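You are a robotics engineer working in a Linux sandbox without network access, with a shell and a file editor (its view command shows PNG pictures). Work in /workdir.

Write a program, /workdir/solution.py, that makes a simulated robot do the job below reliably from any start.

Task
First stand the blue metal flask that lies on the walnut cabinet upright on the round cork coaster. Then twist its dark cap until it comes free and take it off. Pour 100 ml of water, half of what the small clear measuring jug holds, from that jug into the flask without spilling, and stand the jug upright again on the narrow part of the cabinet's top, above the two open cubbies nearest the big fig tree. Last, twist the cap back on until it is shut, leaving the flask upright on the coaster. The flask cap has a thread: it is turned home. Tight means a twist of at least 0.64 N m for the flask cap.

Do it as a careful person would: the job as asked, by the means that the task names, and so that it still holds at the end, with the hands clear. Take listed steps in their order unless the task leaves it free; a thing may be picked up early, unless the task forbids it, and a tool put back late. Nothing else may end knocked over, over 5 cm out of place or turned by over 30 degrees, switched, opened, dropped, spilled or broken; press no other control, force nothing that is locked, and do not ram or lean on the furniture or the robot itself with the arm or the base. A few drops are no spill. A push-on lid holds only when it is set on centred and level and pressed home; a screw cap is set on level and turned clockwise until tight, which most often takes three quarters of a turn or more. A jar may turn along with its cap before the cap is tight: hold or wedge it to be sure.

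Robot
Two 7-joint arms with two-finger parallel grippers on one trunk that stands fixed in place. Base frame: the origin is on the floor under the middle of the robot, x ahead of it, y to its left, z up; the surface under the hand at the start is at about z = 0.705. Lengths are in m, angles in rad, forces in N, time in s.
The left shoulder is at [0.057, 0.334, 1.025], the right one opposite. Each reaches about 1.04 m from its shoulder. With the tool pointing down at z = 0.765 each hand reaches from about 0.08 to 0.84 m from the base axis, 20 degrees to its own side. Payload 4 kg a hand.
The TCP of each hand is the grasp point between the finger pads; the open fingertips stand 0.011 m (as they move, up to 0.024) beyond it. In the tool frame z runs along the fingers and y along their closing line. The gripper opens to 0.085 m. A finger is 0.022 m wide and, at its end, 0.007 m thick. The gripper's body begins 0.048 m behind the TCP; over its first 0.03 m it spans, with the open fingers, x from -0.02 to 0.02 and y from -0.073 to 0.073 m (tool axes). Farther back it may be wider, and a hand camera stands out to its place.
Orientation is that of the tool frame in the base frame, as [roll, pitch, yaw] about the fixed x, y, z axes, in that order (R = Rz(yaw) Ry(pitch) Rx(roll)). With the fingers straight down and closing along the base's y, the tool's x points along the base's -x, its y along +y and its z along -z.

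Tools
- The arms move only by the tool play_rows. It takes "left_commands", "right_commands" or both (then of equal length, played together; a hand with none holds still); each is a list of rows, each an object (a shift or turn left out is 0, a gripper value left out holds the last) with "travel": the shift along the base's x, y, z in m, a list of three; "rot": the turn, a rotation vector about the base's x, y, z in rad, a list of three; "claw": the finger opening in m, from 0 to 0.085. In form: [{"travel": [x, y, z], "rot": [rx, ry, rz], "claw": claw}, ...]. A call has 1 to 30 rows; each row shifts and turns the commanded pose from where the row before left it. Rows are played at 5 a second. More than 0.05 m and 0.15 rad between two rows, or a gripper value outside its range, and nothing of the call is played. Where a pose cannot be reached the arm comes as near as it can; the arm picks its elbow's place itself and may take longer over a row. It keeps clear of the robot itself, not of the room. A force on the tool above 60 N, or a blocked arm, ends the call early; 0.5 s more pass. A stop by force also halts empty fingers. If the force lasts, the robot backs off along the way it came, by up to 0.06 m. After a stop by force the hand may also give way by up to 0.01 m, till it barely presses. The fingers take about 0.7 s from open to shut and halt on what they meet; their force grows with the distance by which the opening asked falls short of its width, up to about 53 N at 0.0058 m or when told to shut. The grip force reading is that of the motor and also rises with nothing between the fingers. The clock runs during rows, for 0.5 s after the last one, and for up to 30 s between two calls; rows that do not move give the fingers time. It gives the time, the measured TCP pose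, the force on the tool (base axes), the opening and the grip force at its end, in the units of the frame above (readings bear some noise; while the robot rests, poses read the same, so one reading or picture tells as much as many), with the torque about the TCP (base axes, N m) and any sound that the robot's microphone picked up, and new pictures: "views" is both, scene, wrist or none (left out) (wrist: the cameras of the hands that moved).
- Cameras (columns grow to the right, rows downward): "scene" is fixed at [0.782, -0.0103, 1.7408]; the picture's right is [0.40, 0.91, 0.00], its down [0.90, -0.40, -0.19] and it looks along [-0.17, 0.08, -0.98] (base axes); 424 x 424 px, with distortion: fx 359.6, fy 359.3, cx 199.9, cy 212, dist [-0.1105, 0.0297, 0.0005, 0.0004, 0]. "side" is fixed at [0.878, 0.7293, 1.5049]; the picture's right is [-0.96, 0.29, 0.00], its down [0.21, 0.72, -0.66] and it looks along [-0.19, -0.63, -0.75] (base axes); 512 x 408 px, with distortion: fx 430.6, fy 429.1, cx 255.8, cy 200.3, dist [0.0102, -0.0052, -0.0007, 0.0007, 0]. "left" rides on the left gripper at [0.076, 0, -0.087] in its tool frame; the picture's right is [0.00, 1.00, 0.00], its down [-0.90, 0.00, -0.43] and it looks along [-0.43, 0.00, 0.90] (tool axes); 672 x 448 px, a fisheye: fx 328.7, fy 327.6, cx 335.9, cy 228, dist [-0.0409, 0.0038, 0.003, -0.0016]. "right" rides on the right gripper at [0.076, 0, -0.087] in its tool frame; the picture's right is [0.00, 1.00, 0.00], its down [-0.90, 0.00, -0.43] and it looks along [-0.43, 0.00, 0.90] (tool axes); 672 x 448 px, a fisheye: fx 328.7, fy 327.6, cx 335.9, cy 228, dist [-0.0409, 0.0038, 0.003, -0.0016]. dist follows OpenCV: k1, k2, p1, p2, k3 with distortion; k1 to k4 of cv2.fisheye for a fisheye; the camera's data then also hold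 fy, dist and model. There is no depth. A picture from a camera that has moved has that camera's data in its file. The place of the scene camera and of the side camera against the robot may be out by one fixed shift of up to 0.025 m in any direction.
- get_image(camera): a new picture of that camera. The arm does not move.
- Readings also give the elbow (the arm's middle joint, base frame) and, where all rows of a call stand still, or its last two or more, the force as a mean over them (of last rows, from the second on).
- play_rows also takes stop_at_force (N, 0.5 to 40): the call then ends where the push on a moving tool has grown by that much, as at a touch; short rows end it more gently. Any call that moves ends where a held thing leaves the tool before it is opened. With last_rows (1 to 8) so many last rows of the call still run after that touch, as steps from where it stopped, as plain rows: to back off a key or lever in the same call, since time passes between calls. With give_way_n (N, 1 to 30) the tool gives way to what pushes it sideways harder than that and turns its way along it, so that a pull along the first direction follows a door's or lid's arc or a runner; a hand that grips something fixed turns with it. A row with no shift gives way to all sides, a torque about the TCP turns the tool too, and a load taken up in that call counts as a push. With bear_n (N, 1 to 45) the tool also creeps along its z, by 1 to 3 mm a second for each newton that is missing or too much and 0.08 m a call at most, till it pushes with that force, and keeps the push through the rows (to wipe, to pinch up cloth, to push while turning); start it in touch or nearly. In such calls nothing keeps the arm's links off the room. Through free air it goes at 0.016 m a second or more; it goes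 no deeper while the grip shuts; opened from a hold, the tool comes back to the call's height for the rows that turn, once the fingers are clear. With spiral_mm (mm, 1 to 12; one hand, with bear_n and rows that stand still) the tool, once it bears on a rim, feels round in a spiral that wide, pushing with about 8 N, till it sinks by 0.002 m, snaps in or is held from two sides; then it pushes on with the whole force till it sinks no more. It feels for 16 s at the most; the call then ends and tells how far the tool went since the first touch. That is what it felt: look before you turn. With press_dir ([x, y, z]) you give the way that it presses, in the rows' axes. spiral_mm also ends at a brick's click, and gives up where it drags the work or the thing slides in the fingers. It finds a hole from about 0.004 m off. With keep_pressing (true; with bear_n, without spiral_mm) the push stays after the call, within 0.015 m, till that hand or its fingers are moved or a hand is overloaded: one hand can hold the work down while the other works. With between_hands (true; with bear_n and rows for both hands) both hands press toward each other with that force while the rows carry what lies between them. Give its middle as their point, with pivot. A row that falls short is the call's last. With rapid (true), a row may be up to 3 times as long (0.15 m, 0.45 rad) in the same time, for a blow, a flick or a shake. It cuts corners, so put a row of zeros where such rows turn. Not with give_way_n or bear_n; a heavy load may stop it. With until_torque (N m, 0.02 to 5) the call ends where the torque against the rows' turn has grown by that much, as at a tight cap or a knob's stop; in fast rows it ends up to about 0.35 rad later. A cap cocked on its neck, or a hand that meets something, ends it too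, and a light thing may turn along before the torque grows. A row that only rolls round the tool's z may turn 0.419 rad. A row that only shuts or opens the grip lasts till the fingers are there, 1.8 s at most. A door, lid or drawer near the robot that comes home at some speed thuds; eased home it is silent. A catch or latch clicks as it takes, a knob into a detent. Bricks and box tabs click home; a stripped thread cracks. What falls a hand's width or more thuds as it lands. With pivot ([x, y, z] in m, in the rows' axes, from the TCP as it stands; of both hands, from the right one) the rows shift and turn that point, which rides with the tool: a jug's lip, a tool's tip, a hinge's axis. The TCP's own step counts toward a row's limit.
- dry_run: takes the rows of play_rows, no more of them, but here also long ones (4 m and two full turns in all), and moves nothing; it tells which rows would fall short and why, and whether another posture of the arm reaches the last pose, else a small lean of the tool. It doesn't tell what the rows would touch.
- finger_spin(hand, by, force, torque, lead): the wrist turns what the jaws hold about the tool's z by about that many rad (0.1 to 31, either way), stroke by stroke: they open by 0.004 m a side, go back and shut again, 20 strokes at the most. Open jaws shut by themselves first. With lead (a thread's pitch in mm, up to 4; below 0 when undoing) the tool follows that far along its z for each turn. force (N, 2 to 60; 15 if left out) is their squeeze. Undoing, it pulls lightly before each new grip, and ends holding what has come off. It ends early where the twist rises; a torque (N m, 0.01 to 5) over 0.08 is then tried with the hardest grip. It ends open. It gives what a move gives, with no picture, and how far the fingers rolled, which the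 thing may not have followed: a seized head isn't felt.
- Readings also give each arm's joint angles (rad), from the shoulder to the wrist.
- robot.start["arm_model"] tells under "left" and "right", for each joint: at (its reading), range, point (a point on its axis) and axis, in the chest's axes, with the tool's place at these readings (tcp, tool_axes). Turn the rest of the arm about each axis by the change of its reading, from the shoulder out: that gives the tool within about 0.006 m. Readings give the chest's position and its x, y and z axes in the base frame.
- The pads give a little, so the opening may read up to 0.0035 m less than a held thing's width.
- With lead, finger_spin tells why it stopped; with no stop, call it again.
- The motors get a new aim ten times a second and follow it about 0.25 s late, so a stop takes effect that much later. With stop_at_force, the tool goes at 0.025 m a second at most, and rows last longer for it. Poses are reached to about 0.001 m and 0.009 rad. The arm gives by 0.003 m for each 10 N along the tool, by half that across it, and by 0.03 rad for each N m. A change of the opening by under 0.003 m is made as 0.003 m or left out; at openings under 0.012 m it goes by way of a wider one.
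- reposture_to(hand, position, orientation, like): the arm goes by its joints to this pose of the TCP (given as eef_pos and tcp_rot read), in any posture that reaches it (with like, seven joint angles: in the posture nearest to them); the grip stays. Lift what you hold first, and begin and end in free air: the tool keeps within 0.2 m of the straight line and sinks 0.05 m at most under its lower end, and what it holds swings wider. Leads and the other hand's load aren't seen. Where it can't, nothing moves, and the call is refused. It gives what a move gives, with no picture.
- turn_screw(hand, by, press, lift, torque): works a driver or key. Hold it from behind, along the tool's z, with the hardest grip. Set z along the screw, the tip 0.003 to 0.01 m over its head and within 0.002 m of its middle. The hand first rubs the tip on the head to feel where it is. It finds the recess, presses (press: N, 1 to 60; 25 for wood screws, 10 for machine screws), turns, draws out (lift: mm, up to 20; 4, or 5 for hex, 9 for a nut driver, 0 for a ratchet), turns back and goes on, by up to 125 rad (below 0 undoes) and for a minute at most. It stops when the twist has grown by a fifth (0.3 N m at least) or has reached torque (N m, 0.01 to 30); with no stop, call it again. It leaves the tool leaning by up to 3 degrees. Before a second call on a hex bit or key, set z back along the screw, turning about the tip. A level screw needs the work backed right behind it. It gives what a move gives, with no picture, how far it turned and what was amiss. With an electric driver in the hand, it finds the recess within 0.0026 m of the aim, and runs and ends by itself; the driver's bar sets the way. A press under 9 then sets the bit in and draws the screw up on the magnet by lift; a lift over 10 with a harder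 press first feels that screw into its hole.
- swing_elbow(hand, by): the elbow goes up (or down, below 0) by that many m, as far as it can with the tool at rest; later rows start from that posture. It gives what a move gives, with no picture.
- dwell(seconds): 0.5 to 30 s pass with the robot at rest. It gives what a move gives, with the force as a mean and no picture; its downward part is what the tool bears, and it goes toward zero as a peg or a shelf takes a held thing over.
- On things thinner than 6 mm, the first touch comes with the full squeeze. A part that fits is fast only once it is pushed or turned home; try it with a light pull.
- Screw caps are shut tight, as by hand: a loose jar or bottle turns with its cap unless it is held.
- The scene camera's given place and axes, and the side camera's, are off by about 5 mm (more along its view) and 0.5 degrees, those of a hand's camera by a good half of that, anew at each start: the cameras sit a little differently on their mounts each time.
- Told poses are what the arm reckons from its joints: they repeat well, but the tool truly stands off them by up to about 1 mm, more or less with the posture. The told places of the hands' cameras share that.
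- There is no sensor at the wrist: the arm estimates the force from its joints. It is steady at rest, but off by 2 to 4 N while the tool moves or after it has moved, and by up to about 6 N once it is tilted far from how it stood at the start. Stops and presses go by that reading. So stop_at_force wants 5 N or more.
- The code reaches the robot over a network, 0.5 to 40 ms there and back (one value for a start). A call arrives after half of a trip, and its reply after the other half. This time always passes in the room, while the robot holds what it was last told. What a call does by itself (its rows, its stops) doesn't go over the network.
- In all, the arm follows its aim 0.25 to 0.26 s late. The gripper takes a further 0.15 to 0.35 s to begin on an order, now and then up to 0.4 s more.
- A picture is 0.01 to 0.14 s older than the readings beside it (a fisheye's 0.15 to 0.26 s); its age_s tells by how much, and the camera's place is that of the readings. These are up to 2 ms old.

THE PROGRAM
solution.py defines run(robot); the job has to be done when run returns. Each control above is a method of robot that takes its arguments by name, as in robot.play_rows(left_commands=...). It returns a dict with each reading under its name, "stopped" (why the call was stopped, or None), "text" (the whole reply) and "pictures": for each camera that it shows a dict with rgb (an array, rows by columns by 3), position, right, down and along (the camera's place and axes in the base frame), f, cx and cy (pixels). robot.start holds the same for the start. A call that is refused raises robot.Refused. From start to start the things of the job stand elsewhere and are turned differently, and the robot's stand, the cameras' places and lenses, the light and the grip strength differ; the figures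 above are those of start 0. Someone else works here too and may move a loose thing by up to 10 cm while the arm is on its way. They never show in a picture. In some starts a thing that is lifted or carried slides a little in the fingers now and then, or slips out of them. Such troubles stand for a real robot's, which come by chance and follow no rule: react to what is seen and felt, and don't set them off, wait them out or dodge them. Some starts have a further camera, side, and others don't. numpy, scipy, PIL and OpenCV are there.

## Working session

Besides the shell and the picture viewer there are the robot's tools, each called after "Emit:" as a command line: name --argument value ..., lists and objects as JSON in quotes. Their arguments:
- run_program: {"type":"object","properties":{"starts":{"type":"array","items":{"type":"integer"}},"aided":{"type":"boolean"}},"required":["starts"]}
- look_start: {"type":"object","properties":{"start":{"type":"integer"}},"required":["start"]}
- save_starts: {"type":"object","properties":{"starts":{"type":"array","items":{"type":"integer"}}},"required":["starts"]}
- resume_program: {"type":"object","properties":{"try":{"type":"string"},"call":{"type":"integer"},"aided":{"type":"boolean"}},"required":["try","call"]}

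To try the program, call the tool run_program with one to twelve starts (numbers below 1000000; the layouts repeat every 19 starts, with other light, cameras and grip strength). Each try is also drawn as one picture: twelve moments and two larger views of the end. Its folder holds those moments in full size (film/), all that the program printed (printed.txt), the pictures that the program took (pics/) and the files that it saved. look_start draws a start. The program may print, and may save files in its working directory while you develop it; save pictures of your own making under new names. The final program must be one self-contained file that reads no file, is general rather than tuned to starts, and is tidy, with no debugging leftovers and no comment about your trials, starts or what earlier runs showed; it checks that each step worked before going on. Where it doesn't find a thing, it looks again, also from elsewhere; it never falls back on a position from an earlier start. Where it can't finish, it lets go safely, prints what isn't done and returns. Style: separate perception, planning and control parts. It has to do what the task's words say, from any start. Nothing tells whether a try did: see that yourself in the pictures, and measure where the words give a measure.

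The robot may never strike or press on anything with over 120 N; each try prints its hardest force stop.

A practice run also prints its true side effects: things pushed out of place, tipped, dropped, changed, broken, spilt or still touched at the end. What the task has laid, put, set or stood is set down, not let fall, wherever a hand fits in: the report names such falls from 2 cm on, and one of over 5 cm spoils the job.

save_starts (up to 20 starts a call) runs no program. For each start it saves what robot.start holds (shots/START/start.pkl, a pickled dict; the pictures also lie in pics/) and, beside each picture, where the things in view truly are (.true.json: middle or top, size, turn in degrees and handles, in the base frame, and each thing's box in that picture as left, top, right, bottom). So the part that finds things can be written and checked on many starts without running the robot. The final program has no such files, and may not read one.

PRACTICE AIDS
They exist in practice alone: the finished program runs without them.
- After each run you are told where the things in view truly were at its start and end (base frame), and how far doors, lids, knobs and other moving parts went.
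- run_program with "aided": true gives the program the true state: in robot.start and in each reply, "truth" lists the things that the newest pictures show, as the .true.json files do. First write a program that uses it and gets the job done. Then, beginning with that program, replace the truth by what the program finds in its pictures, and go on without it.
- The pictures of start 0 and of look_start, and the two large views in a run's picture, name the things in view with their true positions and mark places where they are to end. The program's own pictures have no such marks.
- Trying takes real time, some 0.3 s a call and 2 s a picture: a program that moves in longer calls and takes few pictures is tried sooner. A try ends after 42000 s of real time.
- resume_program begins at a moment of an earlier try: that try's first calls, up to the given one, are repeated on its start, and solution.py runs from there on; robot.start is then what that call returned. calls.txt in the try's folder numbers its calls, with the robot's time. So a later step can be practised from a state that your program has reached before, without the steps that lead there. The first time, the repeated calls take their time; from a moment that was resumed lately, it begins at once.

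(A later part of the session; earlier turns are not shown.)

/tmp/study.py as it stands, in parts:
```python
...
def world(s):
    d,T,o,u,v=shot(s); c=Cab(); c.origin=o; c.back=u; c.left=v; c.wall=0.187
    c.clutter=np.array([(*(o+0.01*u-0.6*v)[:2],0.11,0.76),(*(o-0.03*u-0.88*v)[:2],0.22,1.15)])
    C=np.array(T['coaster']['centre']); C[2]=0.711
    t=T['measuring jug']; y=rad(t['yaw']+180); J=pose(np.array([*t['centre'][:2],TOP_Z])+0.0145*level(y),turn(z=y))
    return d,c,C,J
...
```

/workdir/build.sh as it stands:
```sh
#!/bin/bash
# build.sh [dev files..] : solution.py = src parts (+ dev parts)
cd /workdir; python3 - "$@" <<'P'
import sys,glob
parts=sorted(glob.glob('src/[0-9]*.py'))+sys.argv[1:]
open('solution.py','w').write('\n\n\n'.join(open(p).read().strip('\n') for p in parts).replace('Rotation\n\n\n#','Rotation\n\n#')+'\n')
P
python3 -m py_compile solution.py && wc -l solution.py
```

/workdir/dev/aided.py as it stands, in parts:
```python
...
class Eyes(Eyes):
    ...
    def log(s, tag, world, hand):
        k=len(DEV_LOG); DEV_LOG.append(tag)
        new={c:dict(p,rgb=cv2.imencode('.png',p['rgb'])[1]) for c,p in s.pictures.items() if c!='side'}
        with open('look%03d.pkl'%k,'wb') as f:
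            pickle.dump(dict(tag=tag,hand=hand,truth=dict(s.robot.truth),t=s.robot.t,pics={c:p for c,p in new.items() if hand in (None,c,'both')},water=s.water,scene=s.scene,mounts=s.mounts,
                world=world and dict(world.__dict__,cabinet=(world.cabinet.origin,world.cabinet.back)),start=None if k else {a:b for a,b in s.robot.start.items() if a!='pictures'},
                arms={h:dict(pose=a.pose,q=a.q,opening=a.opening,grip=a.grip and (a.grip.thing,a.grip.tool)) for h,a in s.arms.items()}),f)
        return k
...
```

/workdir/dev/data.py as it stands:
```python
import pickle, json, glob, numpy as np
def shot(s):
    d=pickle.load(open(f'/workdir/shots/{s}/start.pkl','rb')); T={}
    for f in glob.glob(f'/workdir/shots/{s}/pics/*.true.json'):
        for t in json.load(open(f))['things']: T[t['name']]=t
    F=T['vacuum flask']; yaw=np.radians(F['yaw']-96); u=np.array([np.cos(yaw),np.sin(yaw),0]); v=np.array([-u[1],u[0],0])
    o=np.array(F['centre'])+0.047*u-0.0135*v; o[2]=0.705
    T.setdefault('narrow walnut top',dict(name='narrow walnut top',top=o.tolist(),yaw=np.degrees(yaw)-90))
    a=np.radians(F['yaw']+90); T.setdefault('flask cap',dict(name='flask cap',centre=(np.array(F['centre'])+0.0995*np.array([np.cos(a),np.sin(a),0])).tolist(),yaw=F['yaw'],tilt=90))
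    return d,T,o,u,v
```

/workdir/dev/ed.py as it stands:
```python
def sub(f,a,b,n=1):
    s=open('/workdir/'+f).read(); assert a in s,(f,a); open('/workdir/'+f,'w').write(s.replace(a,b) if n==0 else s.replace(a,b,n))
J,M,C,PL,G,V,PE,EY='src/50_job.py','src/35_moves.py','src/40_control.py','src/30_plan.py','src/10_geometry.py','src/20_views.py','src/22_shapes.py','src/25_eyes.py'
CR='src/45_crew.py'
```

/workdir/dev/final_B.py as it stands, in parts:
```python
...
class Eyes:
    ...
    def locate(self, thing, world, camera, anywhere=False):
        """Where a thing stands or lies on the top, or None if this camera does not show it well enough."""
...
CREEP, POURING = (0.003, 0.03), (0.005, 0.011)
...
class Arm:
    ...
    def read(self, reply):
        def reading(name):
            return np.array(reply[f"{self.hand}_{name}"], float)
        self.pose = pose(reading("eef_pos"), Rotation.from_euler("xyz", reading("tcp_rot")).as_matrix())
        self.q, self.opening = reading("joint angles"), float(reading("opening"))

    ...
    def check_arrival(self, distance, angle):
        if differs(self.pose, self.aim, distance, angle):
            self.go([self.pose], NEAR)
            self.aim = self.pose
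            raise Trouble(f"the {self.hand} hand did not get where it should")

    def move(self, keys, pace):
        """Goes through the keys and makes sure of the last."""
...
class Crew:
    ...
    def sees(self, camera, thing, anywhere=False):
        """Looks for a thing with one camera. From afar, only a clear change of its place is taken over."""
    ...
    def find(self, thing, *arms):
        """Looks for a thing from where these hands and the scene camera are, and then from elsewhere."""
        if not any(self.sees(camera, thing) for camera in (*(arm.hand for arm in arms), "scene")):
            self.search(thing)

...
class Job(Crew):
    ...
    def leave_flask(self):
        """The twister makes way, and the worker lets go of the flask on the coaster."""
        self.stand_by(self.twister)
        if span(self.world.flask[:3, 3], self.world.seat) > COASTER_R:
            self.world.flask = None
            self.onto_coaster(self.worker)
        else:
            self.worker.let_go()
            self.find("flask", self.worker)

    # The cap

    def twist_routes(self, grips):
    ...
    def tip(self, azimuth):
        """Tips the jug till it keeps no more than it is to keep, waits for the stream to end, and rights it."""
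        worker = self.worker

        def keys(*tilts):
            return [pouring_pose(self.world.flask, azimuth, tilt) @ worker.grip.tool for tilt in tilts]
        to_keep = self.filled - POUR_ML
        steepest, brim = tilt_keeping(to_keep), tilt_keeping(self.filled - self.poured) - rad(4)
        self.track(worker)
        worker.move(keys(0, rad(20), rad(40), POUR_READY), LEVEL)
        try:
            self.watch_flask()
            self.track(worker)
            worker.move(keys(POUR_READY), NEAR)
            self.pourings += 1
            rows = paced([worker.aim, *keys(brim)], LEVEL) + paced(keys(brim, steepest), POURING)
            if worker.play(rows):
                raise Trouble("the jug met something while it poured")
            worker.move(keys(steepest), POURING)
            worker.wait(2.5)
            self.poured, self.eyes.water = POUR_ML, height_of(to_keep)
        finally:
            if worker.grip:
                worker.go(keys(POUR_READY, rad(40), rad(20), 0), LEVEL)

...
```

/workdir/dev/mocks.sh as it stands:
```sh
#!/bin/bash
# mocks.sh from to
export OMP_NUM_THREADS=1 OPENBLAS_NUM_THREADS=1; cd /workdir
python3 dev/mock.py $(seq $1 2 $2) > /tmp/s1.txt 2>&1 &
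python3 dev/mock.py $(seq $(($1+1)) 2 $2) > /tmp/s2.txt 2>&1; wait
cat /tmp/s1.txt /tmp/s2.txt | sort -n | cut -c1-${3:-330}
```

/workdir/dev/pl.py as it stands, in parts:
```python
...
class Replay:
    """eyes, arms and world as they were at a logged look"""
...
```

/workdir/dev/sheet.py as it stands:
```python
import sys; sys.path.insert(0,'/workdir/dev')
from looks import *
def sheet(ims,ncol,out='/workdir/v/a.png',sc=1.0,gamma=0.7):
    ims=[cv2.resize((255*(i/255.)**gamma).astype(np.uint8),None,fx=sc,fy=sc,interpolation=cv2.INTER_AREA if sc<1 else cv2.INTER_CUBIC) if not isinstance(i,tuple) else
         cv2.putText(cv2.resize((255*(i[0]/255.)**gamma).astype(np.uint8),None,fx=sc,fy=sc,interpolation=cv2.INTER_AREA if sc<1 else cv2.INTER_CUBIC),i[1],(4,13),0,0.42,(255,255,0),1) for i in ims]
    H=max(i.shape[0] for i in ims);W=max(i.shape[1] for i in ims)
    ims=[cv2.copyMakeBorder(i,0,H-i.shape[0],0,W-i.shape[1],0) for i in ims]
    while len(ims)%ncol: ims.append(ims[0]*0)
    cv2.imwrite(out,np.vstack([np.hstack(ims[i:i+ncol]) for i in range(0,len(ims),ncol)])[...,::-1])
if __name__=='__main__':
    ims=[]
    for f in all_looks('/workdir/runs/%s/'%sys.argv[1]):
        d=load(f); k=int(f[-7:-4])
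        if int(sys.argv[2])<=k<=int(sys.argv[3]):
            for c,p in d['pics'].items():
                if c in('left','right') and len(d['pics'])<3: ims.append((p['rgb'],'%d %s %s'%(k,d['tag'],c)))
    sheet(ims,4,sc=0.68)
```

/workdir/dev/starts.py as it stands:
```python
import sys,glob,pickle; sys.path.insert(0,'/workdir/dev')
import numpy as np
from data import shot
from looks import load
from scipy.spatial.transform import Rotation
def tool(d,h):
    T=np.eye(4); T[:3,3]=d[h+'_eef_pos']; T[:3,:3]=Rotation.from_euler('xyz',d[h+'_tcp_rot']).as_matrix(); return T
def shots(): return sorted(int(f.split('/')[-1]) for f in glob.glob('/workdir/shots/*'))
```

```bash
cd /workdir; python3 - <<'P'
import sys; sys.path.insert(0,'dev')
from ed import *
sub(J,'''            worker.move(keys(steepest), POURING)
''','''            worker.check_arrival(0.015, 0.08)
''')
sub(J,'''            self.find("flask", self.worker)

''','''            self.find("flask", self.worker)
            self.sees(self.worker.hand, "coaster")

''')
P
cat dev/pl.py; cat dev/looks.py; grep -n -B3 "STEP pour\|STEP None" runs/028_start95/log.txt | cut -c1-200
```

```text
"""loads the program's parts for offline work"""
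import sys,glob,os; sys.path.insert(0,'/workdir/dev')
for f in sorted(glob.glob('/workdir/src/[0-9]*.py')): exec(compile(open(f).read(),f,'exec'))
from starts import tool,shots
from data import shot
from looks import load,all_looks
from sheet import sheet
import time,pickle
np.set_printoptions(precision=4,suppress=True,linewidth=220)
def told(p): return pose(p['position'],Rotation.from_matrix(np.array([p['right'],p['down'],p['along']]).T).as_matrix())
def unproject(v,uv):
    uv=np.asarray(uv,float); xy=(uv-v.centre)/v.focal; rd=np.linalg.norm(xy,axis=-1); th=rd.copy()
    for _ in range(15): th=rd/np.polyval([*v.dist[::-1],1],th**2)
    return np.concatenate([xy*(np.sin(th)/rd)[...,None],np.cos(th)[...,None]],-1)@v.place[:3,:3].T
def draw(view,shape,T,k=1,box=None,img=None,col=(255,255,0),ticks=False):
    o=Outline(view,shape,T[None]); 
    im=cv2.resize(np.clip(view.rgb,0,255).astype(np.uint8),None,fx=k,fy=k,interpolation=cv2.INTER_CUBIC) if img is None else img
    r=np.tanh(o.responses(np.array([-.5,0,.5]),1.5)[0].max(-1))
    for p,n,s,q in zip(o.pixels[0],o.normals[0],o.shown[0],r):
        if not np.isfinite(p).all(): continue
        c=tuple(int(x) for x in np.rint((p+.5)*k-.5))
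        cv2.circle(im,c,0 if k<2 else 1,(col if q>0.5 else (255,0,0)) if s else (0,0,255),-1)
        if ticks: cv2.line(im,c,tuple(int(x) for x in c+n*5),(255,0,255))
    if box:
        P=o.pixels[0]*k; c=(P.min(0)+P.max(0))/2; x0,y0=np.clip(c-np.array(box)/2,0,np.maximum(np.array(im.shape[1::-1])-box,0)).astype(int); im=im[y0:y0+box[1],x0:x0+box[0]]
    return im
MOUNT=pose(CAMERA_AT,np.column_stack([[0,1,0],np.cross(CAMERA_ALONG,[0,1,0]),CAMERA_ALONG]))
import functools
def mount_of(p):
    f=Fit([View(p,MOUNT)],lambda x:(finger_edges,nudged(np.eye(4),x,MOUNT)),[.002,.002,.0035]+[.004]*3)
    return inverse(f.pose)@MOUNT
@functools.cache
def mounts(run):
    d=load(run+'/look000.pkl'); return {h:mount_of(d['pics'][h]) for h in HANDS}
def hview(f,h,d=None):
    d=d or load(f); return View(d['pics'][h],d['arms'][h]['pose']@mounts(os.path.dirname(f))[h])
_src=open('/workdir/dev/aided.py').read(); exec(_src[_src.index('NAMES='):_src.index('class Spy')]); exec(_src[_src.index('def true_pose'):_src.index('class Eyes')])
def ortho(v,T,ex,ey,o,w,h,res,gain=2.2,step=0.01):
    a=np.arange(w[0],w[1],res); b=np.arange(h[1],h[0],-res)
    P=np.asarray(o,float)+a[None,:,None]*np.asarray(ex)+b[:,None,None]*np.asarray(ey)
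    im=np.clip(v.colours(v.project(P@T[:3,:3].T+T[:3,3]))*gain,0,255).astype(np.uint8).copy()
    for x in np.arange(np.ceil(w[0]/step)*step,w[1],step):
        i=int(round((x-w[0])/res))
        if round(x*1000)%20==0: cv2.putText(im,'%d'%round(x*1000),(i-10,im.shape[0]-4),0,0.35,(255,255,0))
        for y in np.arange(np.ceil(h[0]/step)*step,h[1],step):
            j=int(round((h[1]-y)/res)); cv2.circle(im,(i,j),0,(255,255,0),-1)
            if x<w[0]+step: cv2.putText(im,'%d'%round(y*1000),(2,j+3),0,0.35,(255,255,0))
    return im
class Replay:
    """eyes, arms and world as they were at a logged look"""
    def __init__(s,run,k):
        s.d=d=load('%s/look%03d.pkl'%(run,k)); d0=load(run+'/look000.pkl'); s.start=dict(d0['start'],pictures=d0['pics']); s.arms={}
        s.arms.update({h:Arm(s,h,s.arms) for h in HANDS}); s.eyes=e=Eyes.__new__(Eyes); e.robot,e.arms,e.water,e.scene,e.mounts,e.taken_at=s,s.arms,d['water'],d['scene'],d['mounts'],0
        e.pictures=dict(d['pics']) if k else d0['pics']; s.T=d['truth']; s.cam=d['hand']
        for h,a in s.arms.items():
            x=d['arms'][h]; a.pose,a.q,a.opening=x['pose'],x['q'],x['opening']; a.grip=x['grip'] and Grip(x['grip'][0],x['grip'][1],0.08,0.06)
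        if d['world']: s.world=World(Cabinet(standing(d['world']['cabinet'][0],bearing(d['world']['cabinet'][1])))); s.world.__dict__.update({k:v for k,v in d['world'].items() if k!='cabinet'})
def job_at(run,k,n=None):
    """a Job in the state of look k, with the arms as they were after call n"""
    import re
    r=Replay(run,k); j=Job.__new__(Job); j.arms,j.eyes,j.world=r.arms,r.eyes,r.world
    f=run+'/log.txt' if os.path.exists(run+'/log.txt') else run+'/printed.txt'
    for m in re.finditer(r'#(\d+) t\S+ \w+ (\w) n.*? o([\d.]+) .*? q(\[.*?\])',open(f).read()):
        if n and int(m[1])<=n:
            a=j.arms['left' if m[2]=='l' else 'right']; a.q=np.array(eval(m[4])); a.pose=a.chain.forward(a.q[None])[0][0]; a.opening=float(m[3])
    for a in j.arms.values(): a.aim=a.pose
    return j
import pickle,glob,cv2,numpy as np
def load(f):
    d=pickle.load(open(f,'rb'))
    for c,p in d['pics'].items():
        p['rgb']=cv2.imdecode(p['rgb'],1)
    return d
def all_looks(pat='/workdir/runs/01[2-9]_start*/'):
    for r in sorted(glob.glob(pat)):
        for f in sorted(glob.glob(r+'look*.pkl')): yield f
140-  look45 locate flask scene ok 0.68 n123 d1.41 at [0.677, 0.016, 0.711] moved [-1, 1, 0] a0 ERR [-2, 1, 0] a0 (0.8s)
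141-  look46 locate jug scene ok 0.54 n174 d1.53 at [0.759, -0.231, 0.705] moved [0, 1, 0] a1 ERR [0, 3, 0] a0 (0.1s)
142-  look47 locate cap scene ok 0.74 n75 d1.32 at [0.759, 0.317, 0.705] moved [0, -1, 0] a0 ERR [0, 0, 0] a0 (0.1s)
143:STEP pour worker right t306
--
240-  look72 locate flask right ok 0.70 n61 d0.24 at [0.677, 0.014, 0.711] moved [-2, -1, 0] a0 ERR [0, 0, 0] a0 (2.8s)
241-  look73 locate flask scene ok 0.79 n123 d1.41 at [0.676, 0.016, 0.711] moved [0, 2, 0] a0 ERR [-1, 2, 0] a0 (0.9s)
242-  look74 locate jug scene ok 0.70 n174 d1.39 at [0.86, 0.071, 0.705] moved [0, 0, 0] a0 ERR [0, 2, 0] a0 (0.1s)
243:STEP None worker right t539
```

```bash
cd /workdir; cat > dev/t_coaster.py <<'P'
exec(open('/workdir/dev/pl.py').read())
import re
for run in sorted(glob.glob('runs/024_start*')+glob.glob('runs/028_start*')):
    L=open(run+'/log.txt').read().splitlines(); out=[]
    for i,l in enumerate(L):
        m=re.match(r'  look(\d+) locate flask (left|right) ok \S+ \S+ d0\.2',l)
        if m and i+1<len(L) and 'locate flask scene' in L[i+1] and 'play' in L[i-1]:
            r=Replay(run,int(m[1])); r.world.flask=r.eyes.locate('flask',r.world,m[2]); c=r.eyes.locate('coaster',r.world,m[2]); T=r.T
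            true=(np.array(T['vacuum flask']['centre'])-T['coaster']['centre'])[:2]
            out.append('true %s seen %s'%((1e3*true).round().astype(int),None if c is None else (1e3*(r.world.flask-c)[:2,3]).round().astype(int)))
    print(run[5:],out,flush=True)
P
OMP_NUM_THREADS=1 timeout 560 python3 dev/t_coaster.py
```

```text
024_start42 ['true [-4  0] seen [-3 -1]', 'true [-2  0] seen [-2  0]']
024_start62 ['true [-5  2] seen [-5  2]', 'true [-2  1] seen [-2  1]']
024_start68 ['true [-2 -1] seen [-1 -1]', 'true [-2 -2] seen [-3 -3]']
024_start82 ['true [ 0 -1] seen [ 0 -1]', 'true [-6  3] seen [-6  3]']
024_start83 ['true [-2  3] seen [-2  3]', 'true [-1  2] seen [-1  2]']
024_start84 ['true [-2 -1] seen [-2 -1]', 'true [-3 -2] seen [-3 -2]']
024_start85 ['true [-3  2] seen [-3  2]', 'true [0 2] seen [0 2]']
024_start86 ['true [-7 -1] seen [-7 -1]']
024_start88 []
024_start90 []
024_start92 ['true [3 1] seen [3 1]', 'true [3 0] seen [2 1]']
024_start95 []
028_start1010 ['true [1 1] seen [1 0]', 'true [-3 -1] seen [-2 -1]']
028_start1012 ['true [0 0] seen [ 1 -1]']
028_start1017 ['true [-2  4] seen [-3  4]', 'true [-5  4] seen [-6  4]']
028_start22 ['true [-3  2] seen [-3  1]']
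028_start25 ['true [-1  1] seen [-1  1]', 'true [-6  0] seen [-6  0]']
028_start27 ['true [0 0] seen [ 1 -1]']
028_start33 ['true [-3  1] seen [-2  1]', 'true [-4  0] seen [-5  0]']
028_start42 ['true [-4  1] seen [-4  1]', 'true [-5  0] seen [-4  0]']
028_start62 ['true [-4  3] seen [-3  2]', 'true [-3  2] seen [-3  2]']
028_start68 ['true [-6  0] seen [-5  0]', 'true [-7 -1] seen [-7 -2]']
028_start90 ['true [-1  0] seen [0 0]']
028_start95 ['true [-9  5] seen [-9  5]', 'true [-12   5] seen [-11   5]']
```

```bash
cd /workdir; for s in 1012 90 22 27; do echo "== $s"; grep -n -B4 -A14 "^Trouble" runs/028_start$s/log.txt | sed 's/q\[[^]]*\]//; s/F\[[^]]*\] M\[[^]]*\]//' | cut -c1-230; done
```

```text
== 1012
103-  look35 track cap left ok 0.66 n48 lean 0.5 slide [-2, 0, 0] a0.0 ERR [1, -1, 0] dt-0.5 (4.1s)
104-  #93 t183.8 play l n2 [0.8661, 0.0315, 0.9653] o0.0655   | lag[0, 0, 0] HELD cap d[-1, 1, -1] dt0 | coaster[0.865, 0.033, 0.708] y110 t0 cap[0.864, 0.033, 0.962] y-40 t1
105-  #94 t186.6 play l n9 [0.8452, 0.1598, 0.9648] o0.0655   | lag[0, 0, -1] HELD cap d[-1, 0, 0] dt0 | cap[0.844, 0.161, 0.961] y-29 t1
106-  #95 t191.3 play l n25 [0.8331, 0.2427, 0.771] o0.0000  STOP stopped in row 18 (left hand): the held thing left the tool; the commanded pose is now the measured one  | lag[22, -125, 2] HELD cap d[-27, 28, 33] dt0 | cap[0.818,
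107:Trouble: the cap slipped out of the left hand.
108-  #96 t193.1 play l n1 [0.833, 0.2424, 0.7707] o0.0852   | lag[0, 0, 0] cap[0.813, 0.212, 0.725] y4 t0
109-  #97 t195.6 play l n10 [0.7773, 0.2848, 0.8427] o0.0852   | lag[0, 0, 0]
110-  #98 t196.7 play r n1 [0.8643, 0.0335, 0.7709] o0.0852   | lag[0, 0, 0] flask[0.864, 0.034, 0.812] y-102 t0
111-  #99 t199.3 play r n10 [0.7671, 0.043, 0.7923] o0.0852   | lag[0, 0, 0]
112-  #100 t201.5 play l n7 [0.746, 0.2912, 0.9792] o0.0852   | lag[0, 0, 0]
113-  #101 t207.2 play r n25 [0.7623, -0.2353, 0.9763] o0.0852   | lag[-1, 0, 1]
114-  look36 locate flask left ok 0.72 n123 d0.50 at [0.866, 0.033, 0.711] moved [0, 0, 0] a0 ERR [2, -1, 0] a0 (2.3s)
115-  look37 locate jug left ok 0.56 n195 d0.63 at [0.8, -0.169, 0.705] moved [2, 1, 0] a6 ERR [1, 0, 0] a0 (0.1s)
116-  look38 locate coaster scene ok 0.68 n42 d1.00 at [0.865, 0.033, 0.711] moved [0, 0, 0] a0 ERR [0, 0, 0] a0 (0.7s)
117-  look39 capped False
118-  #106 t213.4 play r n19 [0.691, -0.1945, 0.9536] o0.0852   | lag[-1, -2, 1]
119-  #107 t214.3 play r n2 [0.6929, -0.1921, 0.953] o0.0852   | lag[1, 1, 0]
120-  look40 locate jug right ok 0.60 n176 d0.39 at [0.799, -0.168, 0.705] moved [1, 2, 0] a6 ERR [0, 1, 0] a0 (2.1s)
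121-  look41 locate coaster right ok 0.51 n50 d0.46 at [0.865, 0.034, 0.711] moved [0, 1, 0] a0 ERR [0, 1, 0] a0 (0.5s)
== 90
107-  #107 t250.4 play l n3 [0.7521, -0.003, 0.9709] o0.0648   | lag[1, 1, 2] HELD cap d[-1, 1, -2] dt3 | flask[0.749, 0.0, 0.813] y-106 t0 cap[0.749, 0.002, 0.965] y-105 t4
108-  #108 t251.3 play l n2 [0.7508, -0.0038, 0.9671] o0.0648   | lag[-1, 0, -1] HELD cap d[-1, 0, -2] dt3 | cap[0.748, 0.001, 0.961] y-106 t4
109-  #109 t254.2 play l n9 [0.7752, 0.1246, 0.9662] o0.0648   | lag[-1, 0, -1] HELD cap d[-1, 0, -1] dt4 | cap[0.771, 0.128, 0.96] y-82 t5
110-  #110 t257.9 play l n24 [0.7867, 0.1799, 0.7714] o0.0456  STOP stopped in row 16 (left hand): the held thing left the tool; the commanded pose is now the measured one  | lag[-27, -137, -1] HELD cap d[-46, 37, 11] dt0 | cap[0.
111:Trouble: the left hand was stopped in row 16 (left hand): the held thing left the tool; the commanded pose is now the measured one.
112-  #111 t259.4 play l n5 [0.7872, 0.1803, 0.8117] o0.0000   | lag[1, 0, 0] HELD cap d[-74, 37, 39] dt0 |
113-  #112 t261.1 play l n1 [0.7871, 0.1799, 0.8117] o0.0853   | lag[0, 0, 0]
114-  #113 t263.7 play l n10 [0.7233, 0.213, 0.8821] o0.0853   | lag[0, 0, 0]
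115-  #114 t265.0 play r n1 [0.7478, 0.0002, 0.7704] o0.0853   | lag[0, 0, 0] flask[0.749, 0.0, 0.812] y-106 t0
116-  #115 t267.5 play r n10 [0.651, -0.0178, 0.7914] o0.0853   | lag[0, 0, 0]
117-  #116 t269.8 play l n8 [0.6553, 0.2676, 0.9799] o0.0853   | lag[0, 1, 1]
118-  #117 t274.7 play r n21 [0.6703, -0.2228, 1.0221] o0.0853   | lag[0, 1, 1]
119-  look41 locate flask left ok 0.67 n123 d0.50 at [0.749, -0.001, 0.711] moved [-1, -1, 0] a0 ERR [0, -1, 0] a0 (2.6s)
120-  look42 locate jug left ok 0.49 n149 d0.73 at [0.765, -0.298, 0.705] moved [2, -2, 0] a1 ERR [3, -1, 0] a1 (1.2s)
121-  look43 locate coaster scene ok 0.77 n49 d1.06 at [0.749, 0.0, 0.711] moved [0, 1, 0] a0 ERR [0, 0, 0] a0 (2.2s)
122-  look44 capped False
123-  #122 t280.2 play r n11 [0.7117, -0.297, 0.9802] o0.0853   | lag[0, 1, 1]
124-  look45 locate jug right ok 0.62 n176 d0.39 at [0.762, -0.295, 0.705] moved [-1, 0, 0] a0 ERR [0, 1, 0] a1 (3.0s)
125-  look46 locate coaster right ok 0.65 n49 d0.48 at [0.748, 0.0, 0.711] moved [-1, 1, 0] a0 ERR [-1, 0, 0] a0 (0.1s)
== 22
181-  look40 track cap left ok 0.65 n63 lean 2.0 slide [-2, 0, 3] a2.3 ERR [-1, -1, 1] dt1.0 (5.0s)
182-  #182 t347.7 play l n3 [0.697, -0.2227, 0.9656] o0.0655   | lag[0, 0, -1] HELD cap d[0, 1, 1] dt1 | flask[0.698, -0.225, 0.813] y-120 t0 cap[0.697, -0.225, 0.961] y-41 t2
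183-  #183 t354.6 play l n29 [0.7168, -0.0951, 0.9641] o0.0653   | lag[-1, -1, -2] HELD cap d[-2, 0, -1] dt0 | cap[0.717, -0.095, 0.958] y-26 t1
184-  #184 t359.4 play l n27 [0.7453, 0.0821, 0.7696] o0.0527  STOP stopped in row 22 (left hand): the held thing left the tool; the commanded pose is now the measured one  | lag[-14, -87, -1] HELD cap d[-36, 44, 17] dt0 | cap[0.7
185:Trouble: the left hand was stopped in row 22 (left hand): the held thing left the tool; the commanded pose is now the measured one.
186-  #185 t360.9 play l n5 [0.7453, 0.0828, 0.8102] o0.0000   | lag[0, 1, 1] HELD cap d[-70, 44, 39] dt0 |
187-  #186 t362.6 play l n1 [0.7452, 0.0817, 0.8099] o0.0848   | lag[0, 0, 0]
188-  #187 t365.1 play l n10 [0.6929, 0.1492, 0.8637] o0.0848   | lag[0, 1, 0]
189-  #188 t366.4 play r n1 [0.6978, -0.2242, 0.7711] o0.0853   | lag[0, 0, 0] flask[0.697, -0.224, 0.813] y-120 t0
190-  #189 t368.9 play r n10 [0.6056, -0.1897, 0.793] o0.0853   | lag[-1, 0, 1]
191-  #190 t371.0 play l n7 [0.6781, 0.0568, 0.9792] o0.0848   | lag[0, -1, 0]
192-  #191 t373.4 play r n7 [0.509, -0.214, 1.0125] o0.0853   | lag[0, 1, 1]
193-  #192 t377.3 repo r n0 [0.6912, -0.1833, 1.116] o0.0853   |
194-  #193 t381.2 repo r n0 [0.7057, -0.2623, 1.1286] o0.0853   |
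195-  #194 t385.1 repo r n0 [0.5328, -0.4561, 0.9793] o0.0853   |
196-  look41 locate flask left ok 0.71 n123 d0.50 at [0.697, -0.225, 0.711] moved [0, -1, 0] a0 ERR [0, -1, 0] a0 (2.9s)
197-  look42 locate jug left ok 0.52 n156 d0.70 at [0.617, -0.485, 0.705] moved [4, -3, 0] a4 ERR [4, -2, 0] a5 (1.4s)
198-  look43 locate coaster scene ok 0.66 n48 d1.05 at [0.7, -0.224, 0.711] moved [2, 1, 0] a0 ERR [1, 2, 0] a0 (2.6s)
199-  look44 capped False
== 27
115-  look40 track cap left ok 0.67 n48 lean 0.3 slide [-2, 0, 0] a0.0 ERR [0, 0, 0] dt0.3 (4.6s)
116-  #116 t271.7 play l n2 [0.7449, -0.0662, 0.9643] o0.0656   | lag[0, 0, 0] HELD cap d[0, 0, -1] dt0 | cap[0.745, -0.064, 0.962] y-107 t1
117-  #117 t274.5 play l n9 [0.7504, 0.065, 0.9637] o0.0656   | lag[0, 1, -1] HELD cap d[-1, 0, -1] dt0 | cap[0.749, 0.067, 0.961] y-82 t0
118-  #118 t276.3 play l n27 [0.7506, 0.064, 0.8549] o0.0483  STOP stopped in row 7 (left hand): the held thing left the tool; the commanded pose is now the measured one  | lag[-12, -253, 87] HELD cap d[-170, -12, 6] dt1 | cap[0.6
119:Trouble: the left hand was stopped in row 7 (left hand): the held thing left the tool; the commanded pose is now the measured one.
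120-  #119 t277.8 play l n5 [0.7501, 0.0641, 0.8947] o0.0000   | lag[-1, 0, 0] HELD cap d[-201, -13, 34] dt0 | cap[0.683, 0.163, 0.725] y-72 t0
121-  #120 t279.3 play l n1 [0.7506, 0.0645, 0.8943] o0.0851   | lag[0, 1, -1]
122-  #121 t281.9 play l n10 [0.7053, 0.1187, 0.9657] o0.0851   | lag[0, 0, 0]
123-  #122 t283.0 play r n1 [0.7449, -0.0646, 0.7711] o0.0851   | lag[0, 0, 0] flask[0.744, -0.065, 0.812] y-111 t0
124-  #123 t285.5 play r n10 [0.6533, -0.1, 0.792] o0.0851   | lag[0, 0, 0]
125-  #124 t287.5 play l n6 [0.6688, 0.2098, 0.979] o0.0851   | lag[0, 0, 0]
126-  #125 t290.1 play r n5 [0.6252, -0.111, 0.9127] o0.0851   | lag[0, 0, 1]
127-  #126 t294.0 repo r n0 [0.7274, -0.3626, 0.9501] o0.0851   |
128-  #127 t297.9 repo r n0 [0.6468, -0.2815, 1.0217] o0.0851   |
129-  look41 locate flask left ok 0.67 n123 d0.50 at [0.744, -0.066, 0.711] moved [-1, -1, 0] a0 ERR [0, -1, 0] a0 (3.1s)
130-  look42 locate jug left ok 0.50 n195 d0.66 at [0.66, -0.283, 0.705] moved [1, 0, 0] a1 ERR [1, 1, 0] a0 (1.4s)
131-  look43 locate coaster scene ok 0.75 n49 d1.01 at [0.743, -0.064, 0.711] moved [1, 0, 0] a0 ERR [0, 0, 0] a0 (2.8s)
132-  look44 capped False
133-  #132 t303.3 play r n10 [0.608, -0.2866, 0.9803] o0.0851   | lag[0, 0, 1]
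```

```bash
cd /workdir; LIMIT=200 timeout 400 dev/mocks.sh 5 6 200; ./build.sh; awk 'length>120{print FILENAME": "FNR}' solution.py; python3 -m pyflakes solution.py 2>&1 | head; cp solution.py dev/final_B.py; md5sum solution.py
```

```text
5  jug -0.05 0.05 sim 342 real 24 repo 7 meaN shaN star oper pour shur Nonr  []
6  jug 0.00 0.10 sim 541 real 32 repo 8 meaN shaN stal stal opel poul poul shul Nonl  []
2505 solution.py
python3.13: No module named pyflakes
277302f1a2dd4de5d18abd2cfcd0a45b  solution.py
```

Emit:
run_program --starts '[1019,1020,1021,1022,1023,1024,1025,1026,1027,1028,1029,1030]'

```text
start 1019: the program ran to its end; ended at 635 s after 287 calls; force stops 0; side effects: none; picture: runs/029_start1019/film.png
truly, at the start (base frame, m): vacuum flask middle [0.517, 0.704, 0.738], turned 141.0 degrees; coaster middle [0.677, 0.695, 0.708], turned -51.0 degrees; measuring jug middle [0.612, 0.522, 0.777], turned 101.0 degrees; narrow walnut top top [0.56, 0.727, 0.705], turned -45.0 degrees; flask cap middle [0.454, 0.627, 0.738], turned 141.0 degrees
truly, at the end (base frame, m): vacuum flask middle [0.676, 0.695, 0.812], turned -123.0 degrees; coaster middle [0.677, 0.695, 0.708], turned -51.0 degrees; measuring jug middle [0.473, 0.797, 0.777], turned -178.0 degrees; narrow walnut top top [0.56, 0.727, 0.705], turned -45.0 degrees; flask cap middle [0.676, 0.695, 0.912], turned -68.0 degrees
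truly, parts that move: first walnut drawer slides from 0 (shut) to 270 (open) mm: 0 at the start, 0 to 0 on the way, 0 at the end

start 1020: the program ran to its end; ended at 538 s after 264 calls; force stops 0; side effects: none; picture: runs/029_start1020/film.png
truly, at the start (base frame, m): vacuum flask middle [0.813, 0.082, 0.738], turned 96.0 degrees; coaster middle [0.78, -0.04, 0.708], turned -90.0 degrees; measuring jug middle [0.842, -0.205, 0.777], turned -28.0 degrees; narrow walnut top top [0.86, 0.068, 0.705], turned -90.0 degrees; flask cap middle [0.714, 0.072, 0.738], turned 96.0 degrees
truly, at the end (base frame, m): vacuum flask middle [0.777, -0.042, 0.812], turned -97.0 degrees; coaster middle [0.78, -0.04, 0.708], turned -89.0 degrees; measuring jug middle [0.913, -0.144, 0.777], turned -78.0 degrees; narrow walnut top top [0.86, 0.068, 0.705], turned -90.0 degrees; flask cap middle [0.777, -0.042, 0.912], turned 23.0 degrees; dark cloth middle [0.854, -0.503, 0.721], its own corners [[0.833, -0.483, 0.706], [0.783, -0.54, 0.721], [0.911, -0.61, 0.706], [0.913, -0.463, 0.706]], 37% lying open

start 1021: the program ran to its end; ended at 537 s after 250 calls; force stops 0; side effects: none; picture: runs/029_start1021/film.png
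truly, at the start (base frame, m): vacuum flask middle [0.813, 0.132, 0.738], turned 96.0 degrees; coaster middle [0.748, 0.0, 0.708], turned 1.0 degrees; measuring jug middle [0.891, -0.155, 0.777], turned -21.0 degrees; narrow walnut top top [0.86, 0.118, 0.705], turned -90.0 degrees; flask cap middle [0.714, 0.122, 0.738], turned 96.0 degrees
truly, at the end (base frame, m): vacuum flask middle [0.746, -0.001, 0.812], turned -109.0 degrees; coaster middle [0.749, 0.001, 0.708], turned 1.0 degrees; measuring jug middle [0.911, -0.045, 0.777], turned -85.0 degrees; narrow walnut top top [0.86, 0.118, 0.705], turned -90.0 degrees; flask cap middle [0.746, -0.001, 0.912], turned -11.0 degrees; dark cloth middle [0.854, -0.453, 0.721], its own corners [[0.833, -0.433, 0.706], [0.783, -0.49, 0.721], [0.911, -0.56, 0.706], [0.913, -0.413, 0.706]], 37% lying open
Trouble: the cap slipped out of the left hand.

start 1022: the program ran to its end; ended at 613 s after 283 calls; force stops 0; side effects: none; picture: runs/029_start1022/film.png
truly, at the start (base frame, m): vacuum flask middle [0.813, 0.132, 0.738], turned 96.0 degrees; coaster middle [0.724, -0.162, 0.708], turned -72.0 degrees; measuring jug middle [0.918, -0.199, 0.777], turned -122.0 degrees; flask cap middle [0.714, 0.122, 0.738], turned 96.0 degrees
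truly, at the end (base frame, m): vacuum flask middle [0.721, -0.165, 0.812], turned -115.0 degrees; coaster middle [0.725, -0.162, 0.708], turned -72.0 degrees; measuring jug middle [0.761, 0.054, 0.777], turned -93.0 degrees; narrow walnut top top [0.86, 0.118, 0.705], turned -90.0 degrees; flask cap middle [0.721, -0.165, 0.912], turned 8.0 degrees; dark cloth middle [0.854, -0.453, 0.721], its own corners [[0.833, -0.433, 0.706], [0.783, -0.49, 0.721], [0.911, -0.56, 0.706], [0.913, -0.413, 0.706]], 37% lying open; pothos in a red pot middle [0.812, -0.712, 0.884], turned -90.0 degrees
Trouble: the cap slipped out of the left hand.

start 1023: the program ran to its end; ended at 665 s after 344 calls; force stops 0; side effects: none; picture: runs/029_start1023/film.png
truly, at the start (base frame, m): vacuum flask middle [0.813, 0.082, 0.738], turned 96.0 degrees; coaster middle [0.738, -0.055, 0.708], turned 164.0 degrees; measuring jug middle [0.831, -0.238, 0.777], turned -130.0 degrees; flask cap middle [0.714, 0.072, 0.738], turned 96.0 degrees
truly, at the end (base frame, m): vacuum flask middle [0.738, -0.055, 0.812], turned -112.0 degrees; coaster middle [0.743, -0.057, 0.708], turned 165.0 degrees; measuring jug middle [0.912, -0.094, 0.777], turned -72.0 degrees; narrow walnut top top [0.86, 0.068, 0.705], turned -90.0 degrees; flask cap middle [0.738, -0.055, 0.912], turned -16.0 degrees; dark cloth middle [0.854, -0.503, 0.721], its own corners [[0.833, -0.483, 0.706], [0.783, -0.54, 0.721], [0.911, -0.61, 0.706], [0.913, -0.463, 0.706]], 37% lying open

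start 1024: the program ran to its end; ended at 556 s after 257 calls; force stops 0; side effects: none; picture: runs/029_start1024/film.png
truly, at the start (base frame, m): vacuum flask middle [0.763, 0.182, 0.738], turned 96.0 degrees; coaster middle [0.821, 0.05, 0.708], turned -137.0 degrees; measuring jug middle [0.856, -0.12, 0.777], turned 179.0 degrees; narrow walnut top top [0.81, 0.169, 0.705], turned -90.0 degrees; flask cap middle [0.664, 0.173, 0.738], turned 96.0 degrees
truly, at the end (base frame, m): vacuum flask middle [0.816, 0.053, 0.812], turned -115.0 degrees; coaster middle [0.823, 0.049, 0.708], turned -137.0 degrees; measuring jug middle [0.717, 0.204, 0.777], turned -63.0 degrees; narrow walnut top top [0.81, 0.169, 0.705], turned -90.0 degrees; flask cap middle [0.816, 0.053, 0.912], turned 44.0 degrees; dark cloth middle [0.804, -0.403, 0.721], its own corners [[0.784, -0.383, 0.706], [0.733, -0.44, 0.721], [0.861, -0.51, 0.706], [0.863, -0.363, 0.706]], 37% lying open

start 1025: the program ran to its end; ended at 472 s after 222 calls; force stops 0; side effects: none; picture: runs/029_start1025/film.png
truly, at the start (base frame, m): vacuum flask middle [0.813, 0.082, 0.738], turned 96.0 degrees; coaster middle [0.757, -0.046, 0.708], turned 74.0 degrees; measuring jug middle [0.814, -0.266, 0.777], turned -105.0 degrees; flask cap middle [0.714, 0.072, 0.738], turned 96.0 degrees
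truly, at the end (base frame, m): vacuum flask middle [0.753, -0.05, 0.812], turned -98.0 degrees; coaster middle [0.757, -0.045, 0.708], turned 74.0 degrees; measuring jug middle [0.913, -0.143, 0.777], turned -77.0 degrees; narrow walnut top top [0.86, 0.068, 0.705], turned -90.0 degrees; flask cap middle [0.753, -0.05, 0.912], turned -50.0 degrees; dark cloth middle [0.854, -0.503, 0.721], its own corners [[0.833, -0.483, 0.706], [0.783, -0.54, 0.721], [0.911, -0.61, 0.706], [0.913, -0.463, 0.706]], 37% lying open
Trouble: the cap slipped out of the left hand.

start 1026: the program ran to its end; ended at 714 s after 361 calls; force stops 0; side effects: none; picture: runs/029_start1026/film.png
truly, at the start (base frame, m): vacuum flask middle [0.763, 0.182, 0.738], turned 96.0 degrees; coaster middle [0.683, 0.012, 0.708], turned -175.0 degrees; measuring jug middle [0.743, -0.153, 0.777], turned 179.0 degrees; narrow walnut top top [0.81, 0.169, 0.705], turned -90.0 degrees; flask cap middle [0.664, 0.173, 0.738], turned 96.0 degrees
truly, at the end (base frame, m): vacuum flask middle [0.686, 0.012, 0.812], turned -127.0 degrees; coaster middle [0.686, 0.011, 0.708], turned -175.0 degrees; measuring jug middle [0.864, 0.004, 0.777], turned -65.0 degrees; narrow walnut top top [0.81, 0.169, 0.705], turned -90.0 degrees; flask cap middle [0.686, 0.012, 0.912], turned 6.0 degrees; dark cloth middle [0.804, -0.403, 0.721], its own corners [[0.784, -0.383, 0.706], [0.733, -0.44, 0.721], [0.861, -0.51, 0.706], [0.863, -0.363, 0.706]], 37% lying open
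Trouble: the cap slipped out of the left hand.
Trouble: the left hand was stopped in row 10 (left hand): the held thing left the tool; the commanded pose is now the measured one.

start 1027: the program ran to its end; ended at 585 s after 282 calls; force stops 0; side effects: none; picture: runs/029_start1027/film.png
truly, at the start (base frame, m): vacuum flask middle [0.863, 0.082, 0.738], turned 96.0 degrees; coaster middle [0.844, -0.075, 0.708], turned 179.0 degrees; measuring jug middle [0.822, -0.241, 0.777], turned -17.0 degrees; flask cap middle [0.764, 0.073, 0.738], turned 96.0 degrees
truly, at the end (base frame, m): vacuum flask middle [0.837, -0.078, 0.812], turned -103.0 degrees; coaster middle [0.843, -0.073, 0.708], turned 179.0 degrees; measuring jug middle [0.806, 0.104, 0.777], turned -106.0 degrees; narrow walnut top top [0.91, 0.069, 0.705], turned -90.0 degrees; flask cap middle [0.837, -0.078, 0.912], turned -24.0 degrees; dark cloth middle [0.904, -0.503, 0.721], its own corners [[0.884, -0.483, 0.706], [0.833, -0.54, 0.721], [0.961, -0.61, 0.706], [0.963, -0.463, 0.706]], 37% lying open

start 1028: the program ran to its end; ended at 560 s after 272 calls; force stops 0; side effects: none; picture: runs/029_start1028/film.png
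truly, at the start (base frame, m): vacuum flask middle [0.863, 0.132, 0.738], turned 96.0 degrees; coaster middle [0.775, -0.007, 0.708], turned -19.0 degrees; measuring jug middle [0.975, -0.073, 0.777], turned 116.0 degrees; narrow walnut top top [0.91, 0.118, 0.705], turned -90.0 degrees; flask cap middle [0.764, 0.122, 0.738], turned 96.0 degrees
truly, at the end (base frame, m): vacuum flask middle [0.772, -0.006, 0.812], turned -111.0 degrees; coaster middle [0.776, -0.005, 0.708], turned -19.0 degrees; measuring jug middle [0.906, 0.128, 0.777], turned 118.0 degrees; narrow walnut top top [0.91, 0.118, 0.705], turned -90.0 degrees; flask cap middle [0.772, -0.006, 0.912], turned -84.0 degrees; dark cloth middle [0.904, -0.453, 0.721], its own corners [[0.883, -0.433, 0.706], [0.833, -0.49, 0.721], [0.961, -0.56, 0.706], [0.963, -0.413, 0.706]], 37% lying open

start 1029: the program ran to its end; ended at 451 s after 202 calls; force stops 0; side effects: none; picture: runs/029_start1029/film.png
truly, at the start (base frame, m): vacuum flask middle [0.763, 0.082, 0.738], turned 96.0 degrees; coaster middle [0.699, -0.226, 0.708], turned -157.0 degrees; measuring jug middle [0.901, -0.113, 0.777], turned 159.0 degrees; narrow walnut top top [0.81, 0.069, 0.705], turned -90.0 degrees; flask cap middle [0.664, 0.073, 0.738], turned 96.0 degrees
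truly, at the end (base frame, m): vacuum flask middle [0.759, -0.293, 0.741], turned -132.0 degrees; coaster middle [0.682, -0.222, 0.708], turned -167.0 degrees; measuring jug middle [0.599, -0.486, 0.777], turned -152.0 degrees; narrow walnut top top [0.81, 0.069, 0.705], turned -90.0 degrees; dark cloth middle [0.804, -0.503, 0.721], its own corners [[0.784, -0.483, 0.706], [0.733, -0.54, 0.721], [0.861, -0.61, 0.706], [0.863, -0.463, 0.706]], 37% lying open; flask cap middle [0.833, -0.36, 0.738], turned -132.0 degrees; pothos in a red pot middle [0.762, -0.761, 0.884], turned -90.0 degrees
Trouble: the flask is out of reach.
Trouble: the flask is out of reach.
Trouble: the flask is out of reach.
Trouble: the flask is out of reach.
Trouble: the flask is out of reach.
Trouble: the flask is out of reach.
Trouble: the flask is out of reach.
Trouble: the flask is out of reach.
Trouble: the flask is out of reach.
Trouble: the flask is out of reach.
Trouble: the flask is out of reach.
Trouble: the flask is out of reach.
Not done: stand the flask on the coaster; take off its cap; pour 100 ml into it; stand the jug on the narrow top; shut the flask again.

start 1030: the program ran to its end; ended at 564 s after 268 calls; force stops 0; side effects: none; picture: runs/029_start1030/film.png
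truly, at the start (base frame, m): vacuum flask middle [0.813, 0.132, 0.738], turned 96.0 degrees; coaster middle [0.798, -0.176, 0.708], turned -13.0 degrees; measuring jug middle [0.964, -0.107, 0.777], turned 176.0 degrees; narrow walnut top top [0.86, 0.118, 0.705], turned -90.0 degrees; flask cap middle [0.714, 0.122, 0.738], turned 96.0 degrees
truly, at the end (base frame, m): vacuum flask middle [0.754, -0.178, 0.812], turned -110.0 degrees; coaster middle [0.756, -0.176, 0.708], turned -32.0 degrees; measuring jug middle [0.757, 0.008, 0.777], turned -109.0 degrees; narrow walnut top top [0.86, 0.118, 0.705], turned -90.0 degrees; flask cap middle [0.754, -0.178, 0.912], turned -41.0 degrees; dark cloth middle [0.854, -0.453, 0.721], its own corners [[0.833, -0.433, 0.706], [0.783, -0.49, 0.721], [0.911, -0.56, 0.706], [0.913, -0.413, 0.706]], 37% lying open; pothos in a red pot middle [0.812, -0.712, 0.884], turned -90.0 degrees
```

```bash
cd /workdir; ls runs/029_start1029/pics | grep png | tr '\n' ' '; ls runs/029_start1029/film
```

```text
000_left.png 000_right.png 000_scene.png 000_side.png 004_right.png 007_left.png 008_scene.png 009_right.png 013_right.png 020_right.png 021_scene.png 032_right.png 038_left.png 039_right.png 044_left.png 045_right.png 050_left.png 051_right.png 056_right.png 057_scene.png 063_left.png 071_scene.png 072_right.png 073_left.png 076_left.png 081_left.png 085_left.png 086_scene.png 090_left.png 091_scene.png 094_right.png 097_right.png 098_scene.png 104_left.png 105_scene.png 108_right.png 111_right.png 112_scene.png 117_left.png 118_scene.png 121_right.png 124_right.png 125_scene.png 129_left.png 130_scene.png 133_right.png 137_right.png 138_scene.png 142_left.png 143_scene.png 146_right.png 149_right.png 150_scene.png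 153_left.png 154_scene.png 157_right.png 160_right.png 161_scene.png 165_left.png 166_scene.png 169_right.png 172_right.png 173_scene.png 176_left.png 177_scene.png 180_right.png 183_right.png 184_scene.png 188_left.png 189_scene.png 192_right.png 195_right.png 196_scene.png 199_left.png 200_scene.png 203_right.png 207_right.png 208_scene.png 212_left.png 213_scene.png 216_right.png 219_right.png 220_scene.png 00_0s.png
01_28s.png
02_82s.png
03_116s.png
04_149s.png
05_177s.png
06_227s.png
07_253s.png
08_288s.png
09_337s.png
10_401s.png
11_451s.png
```

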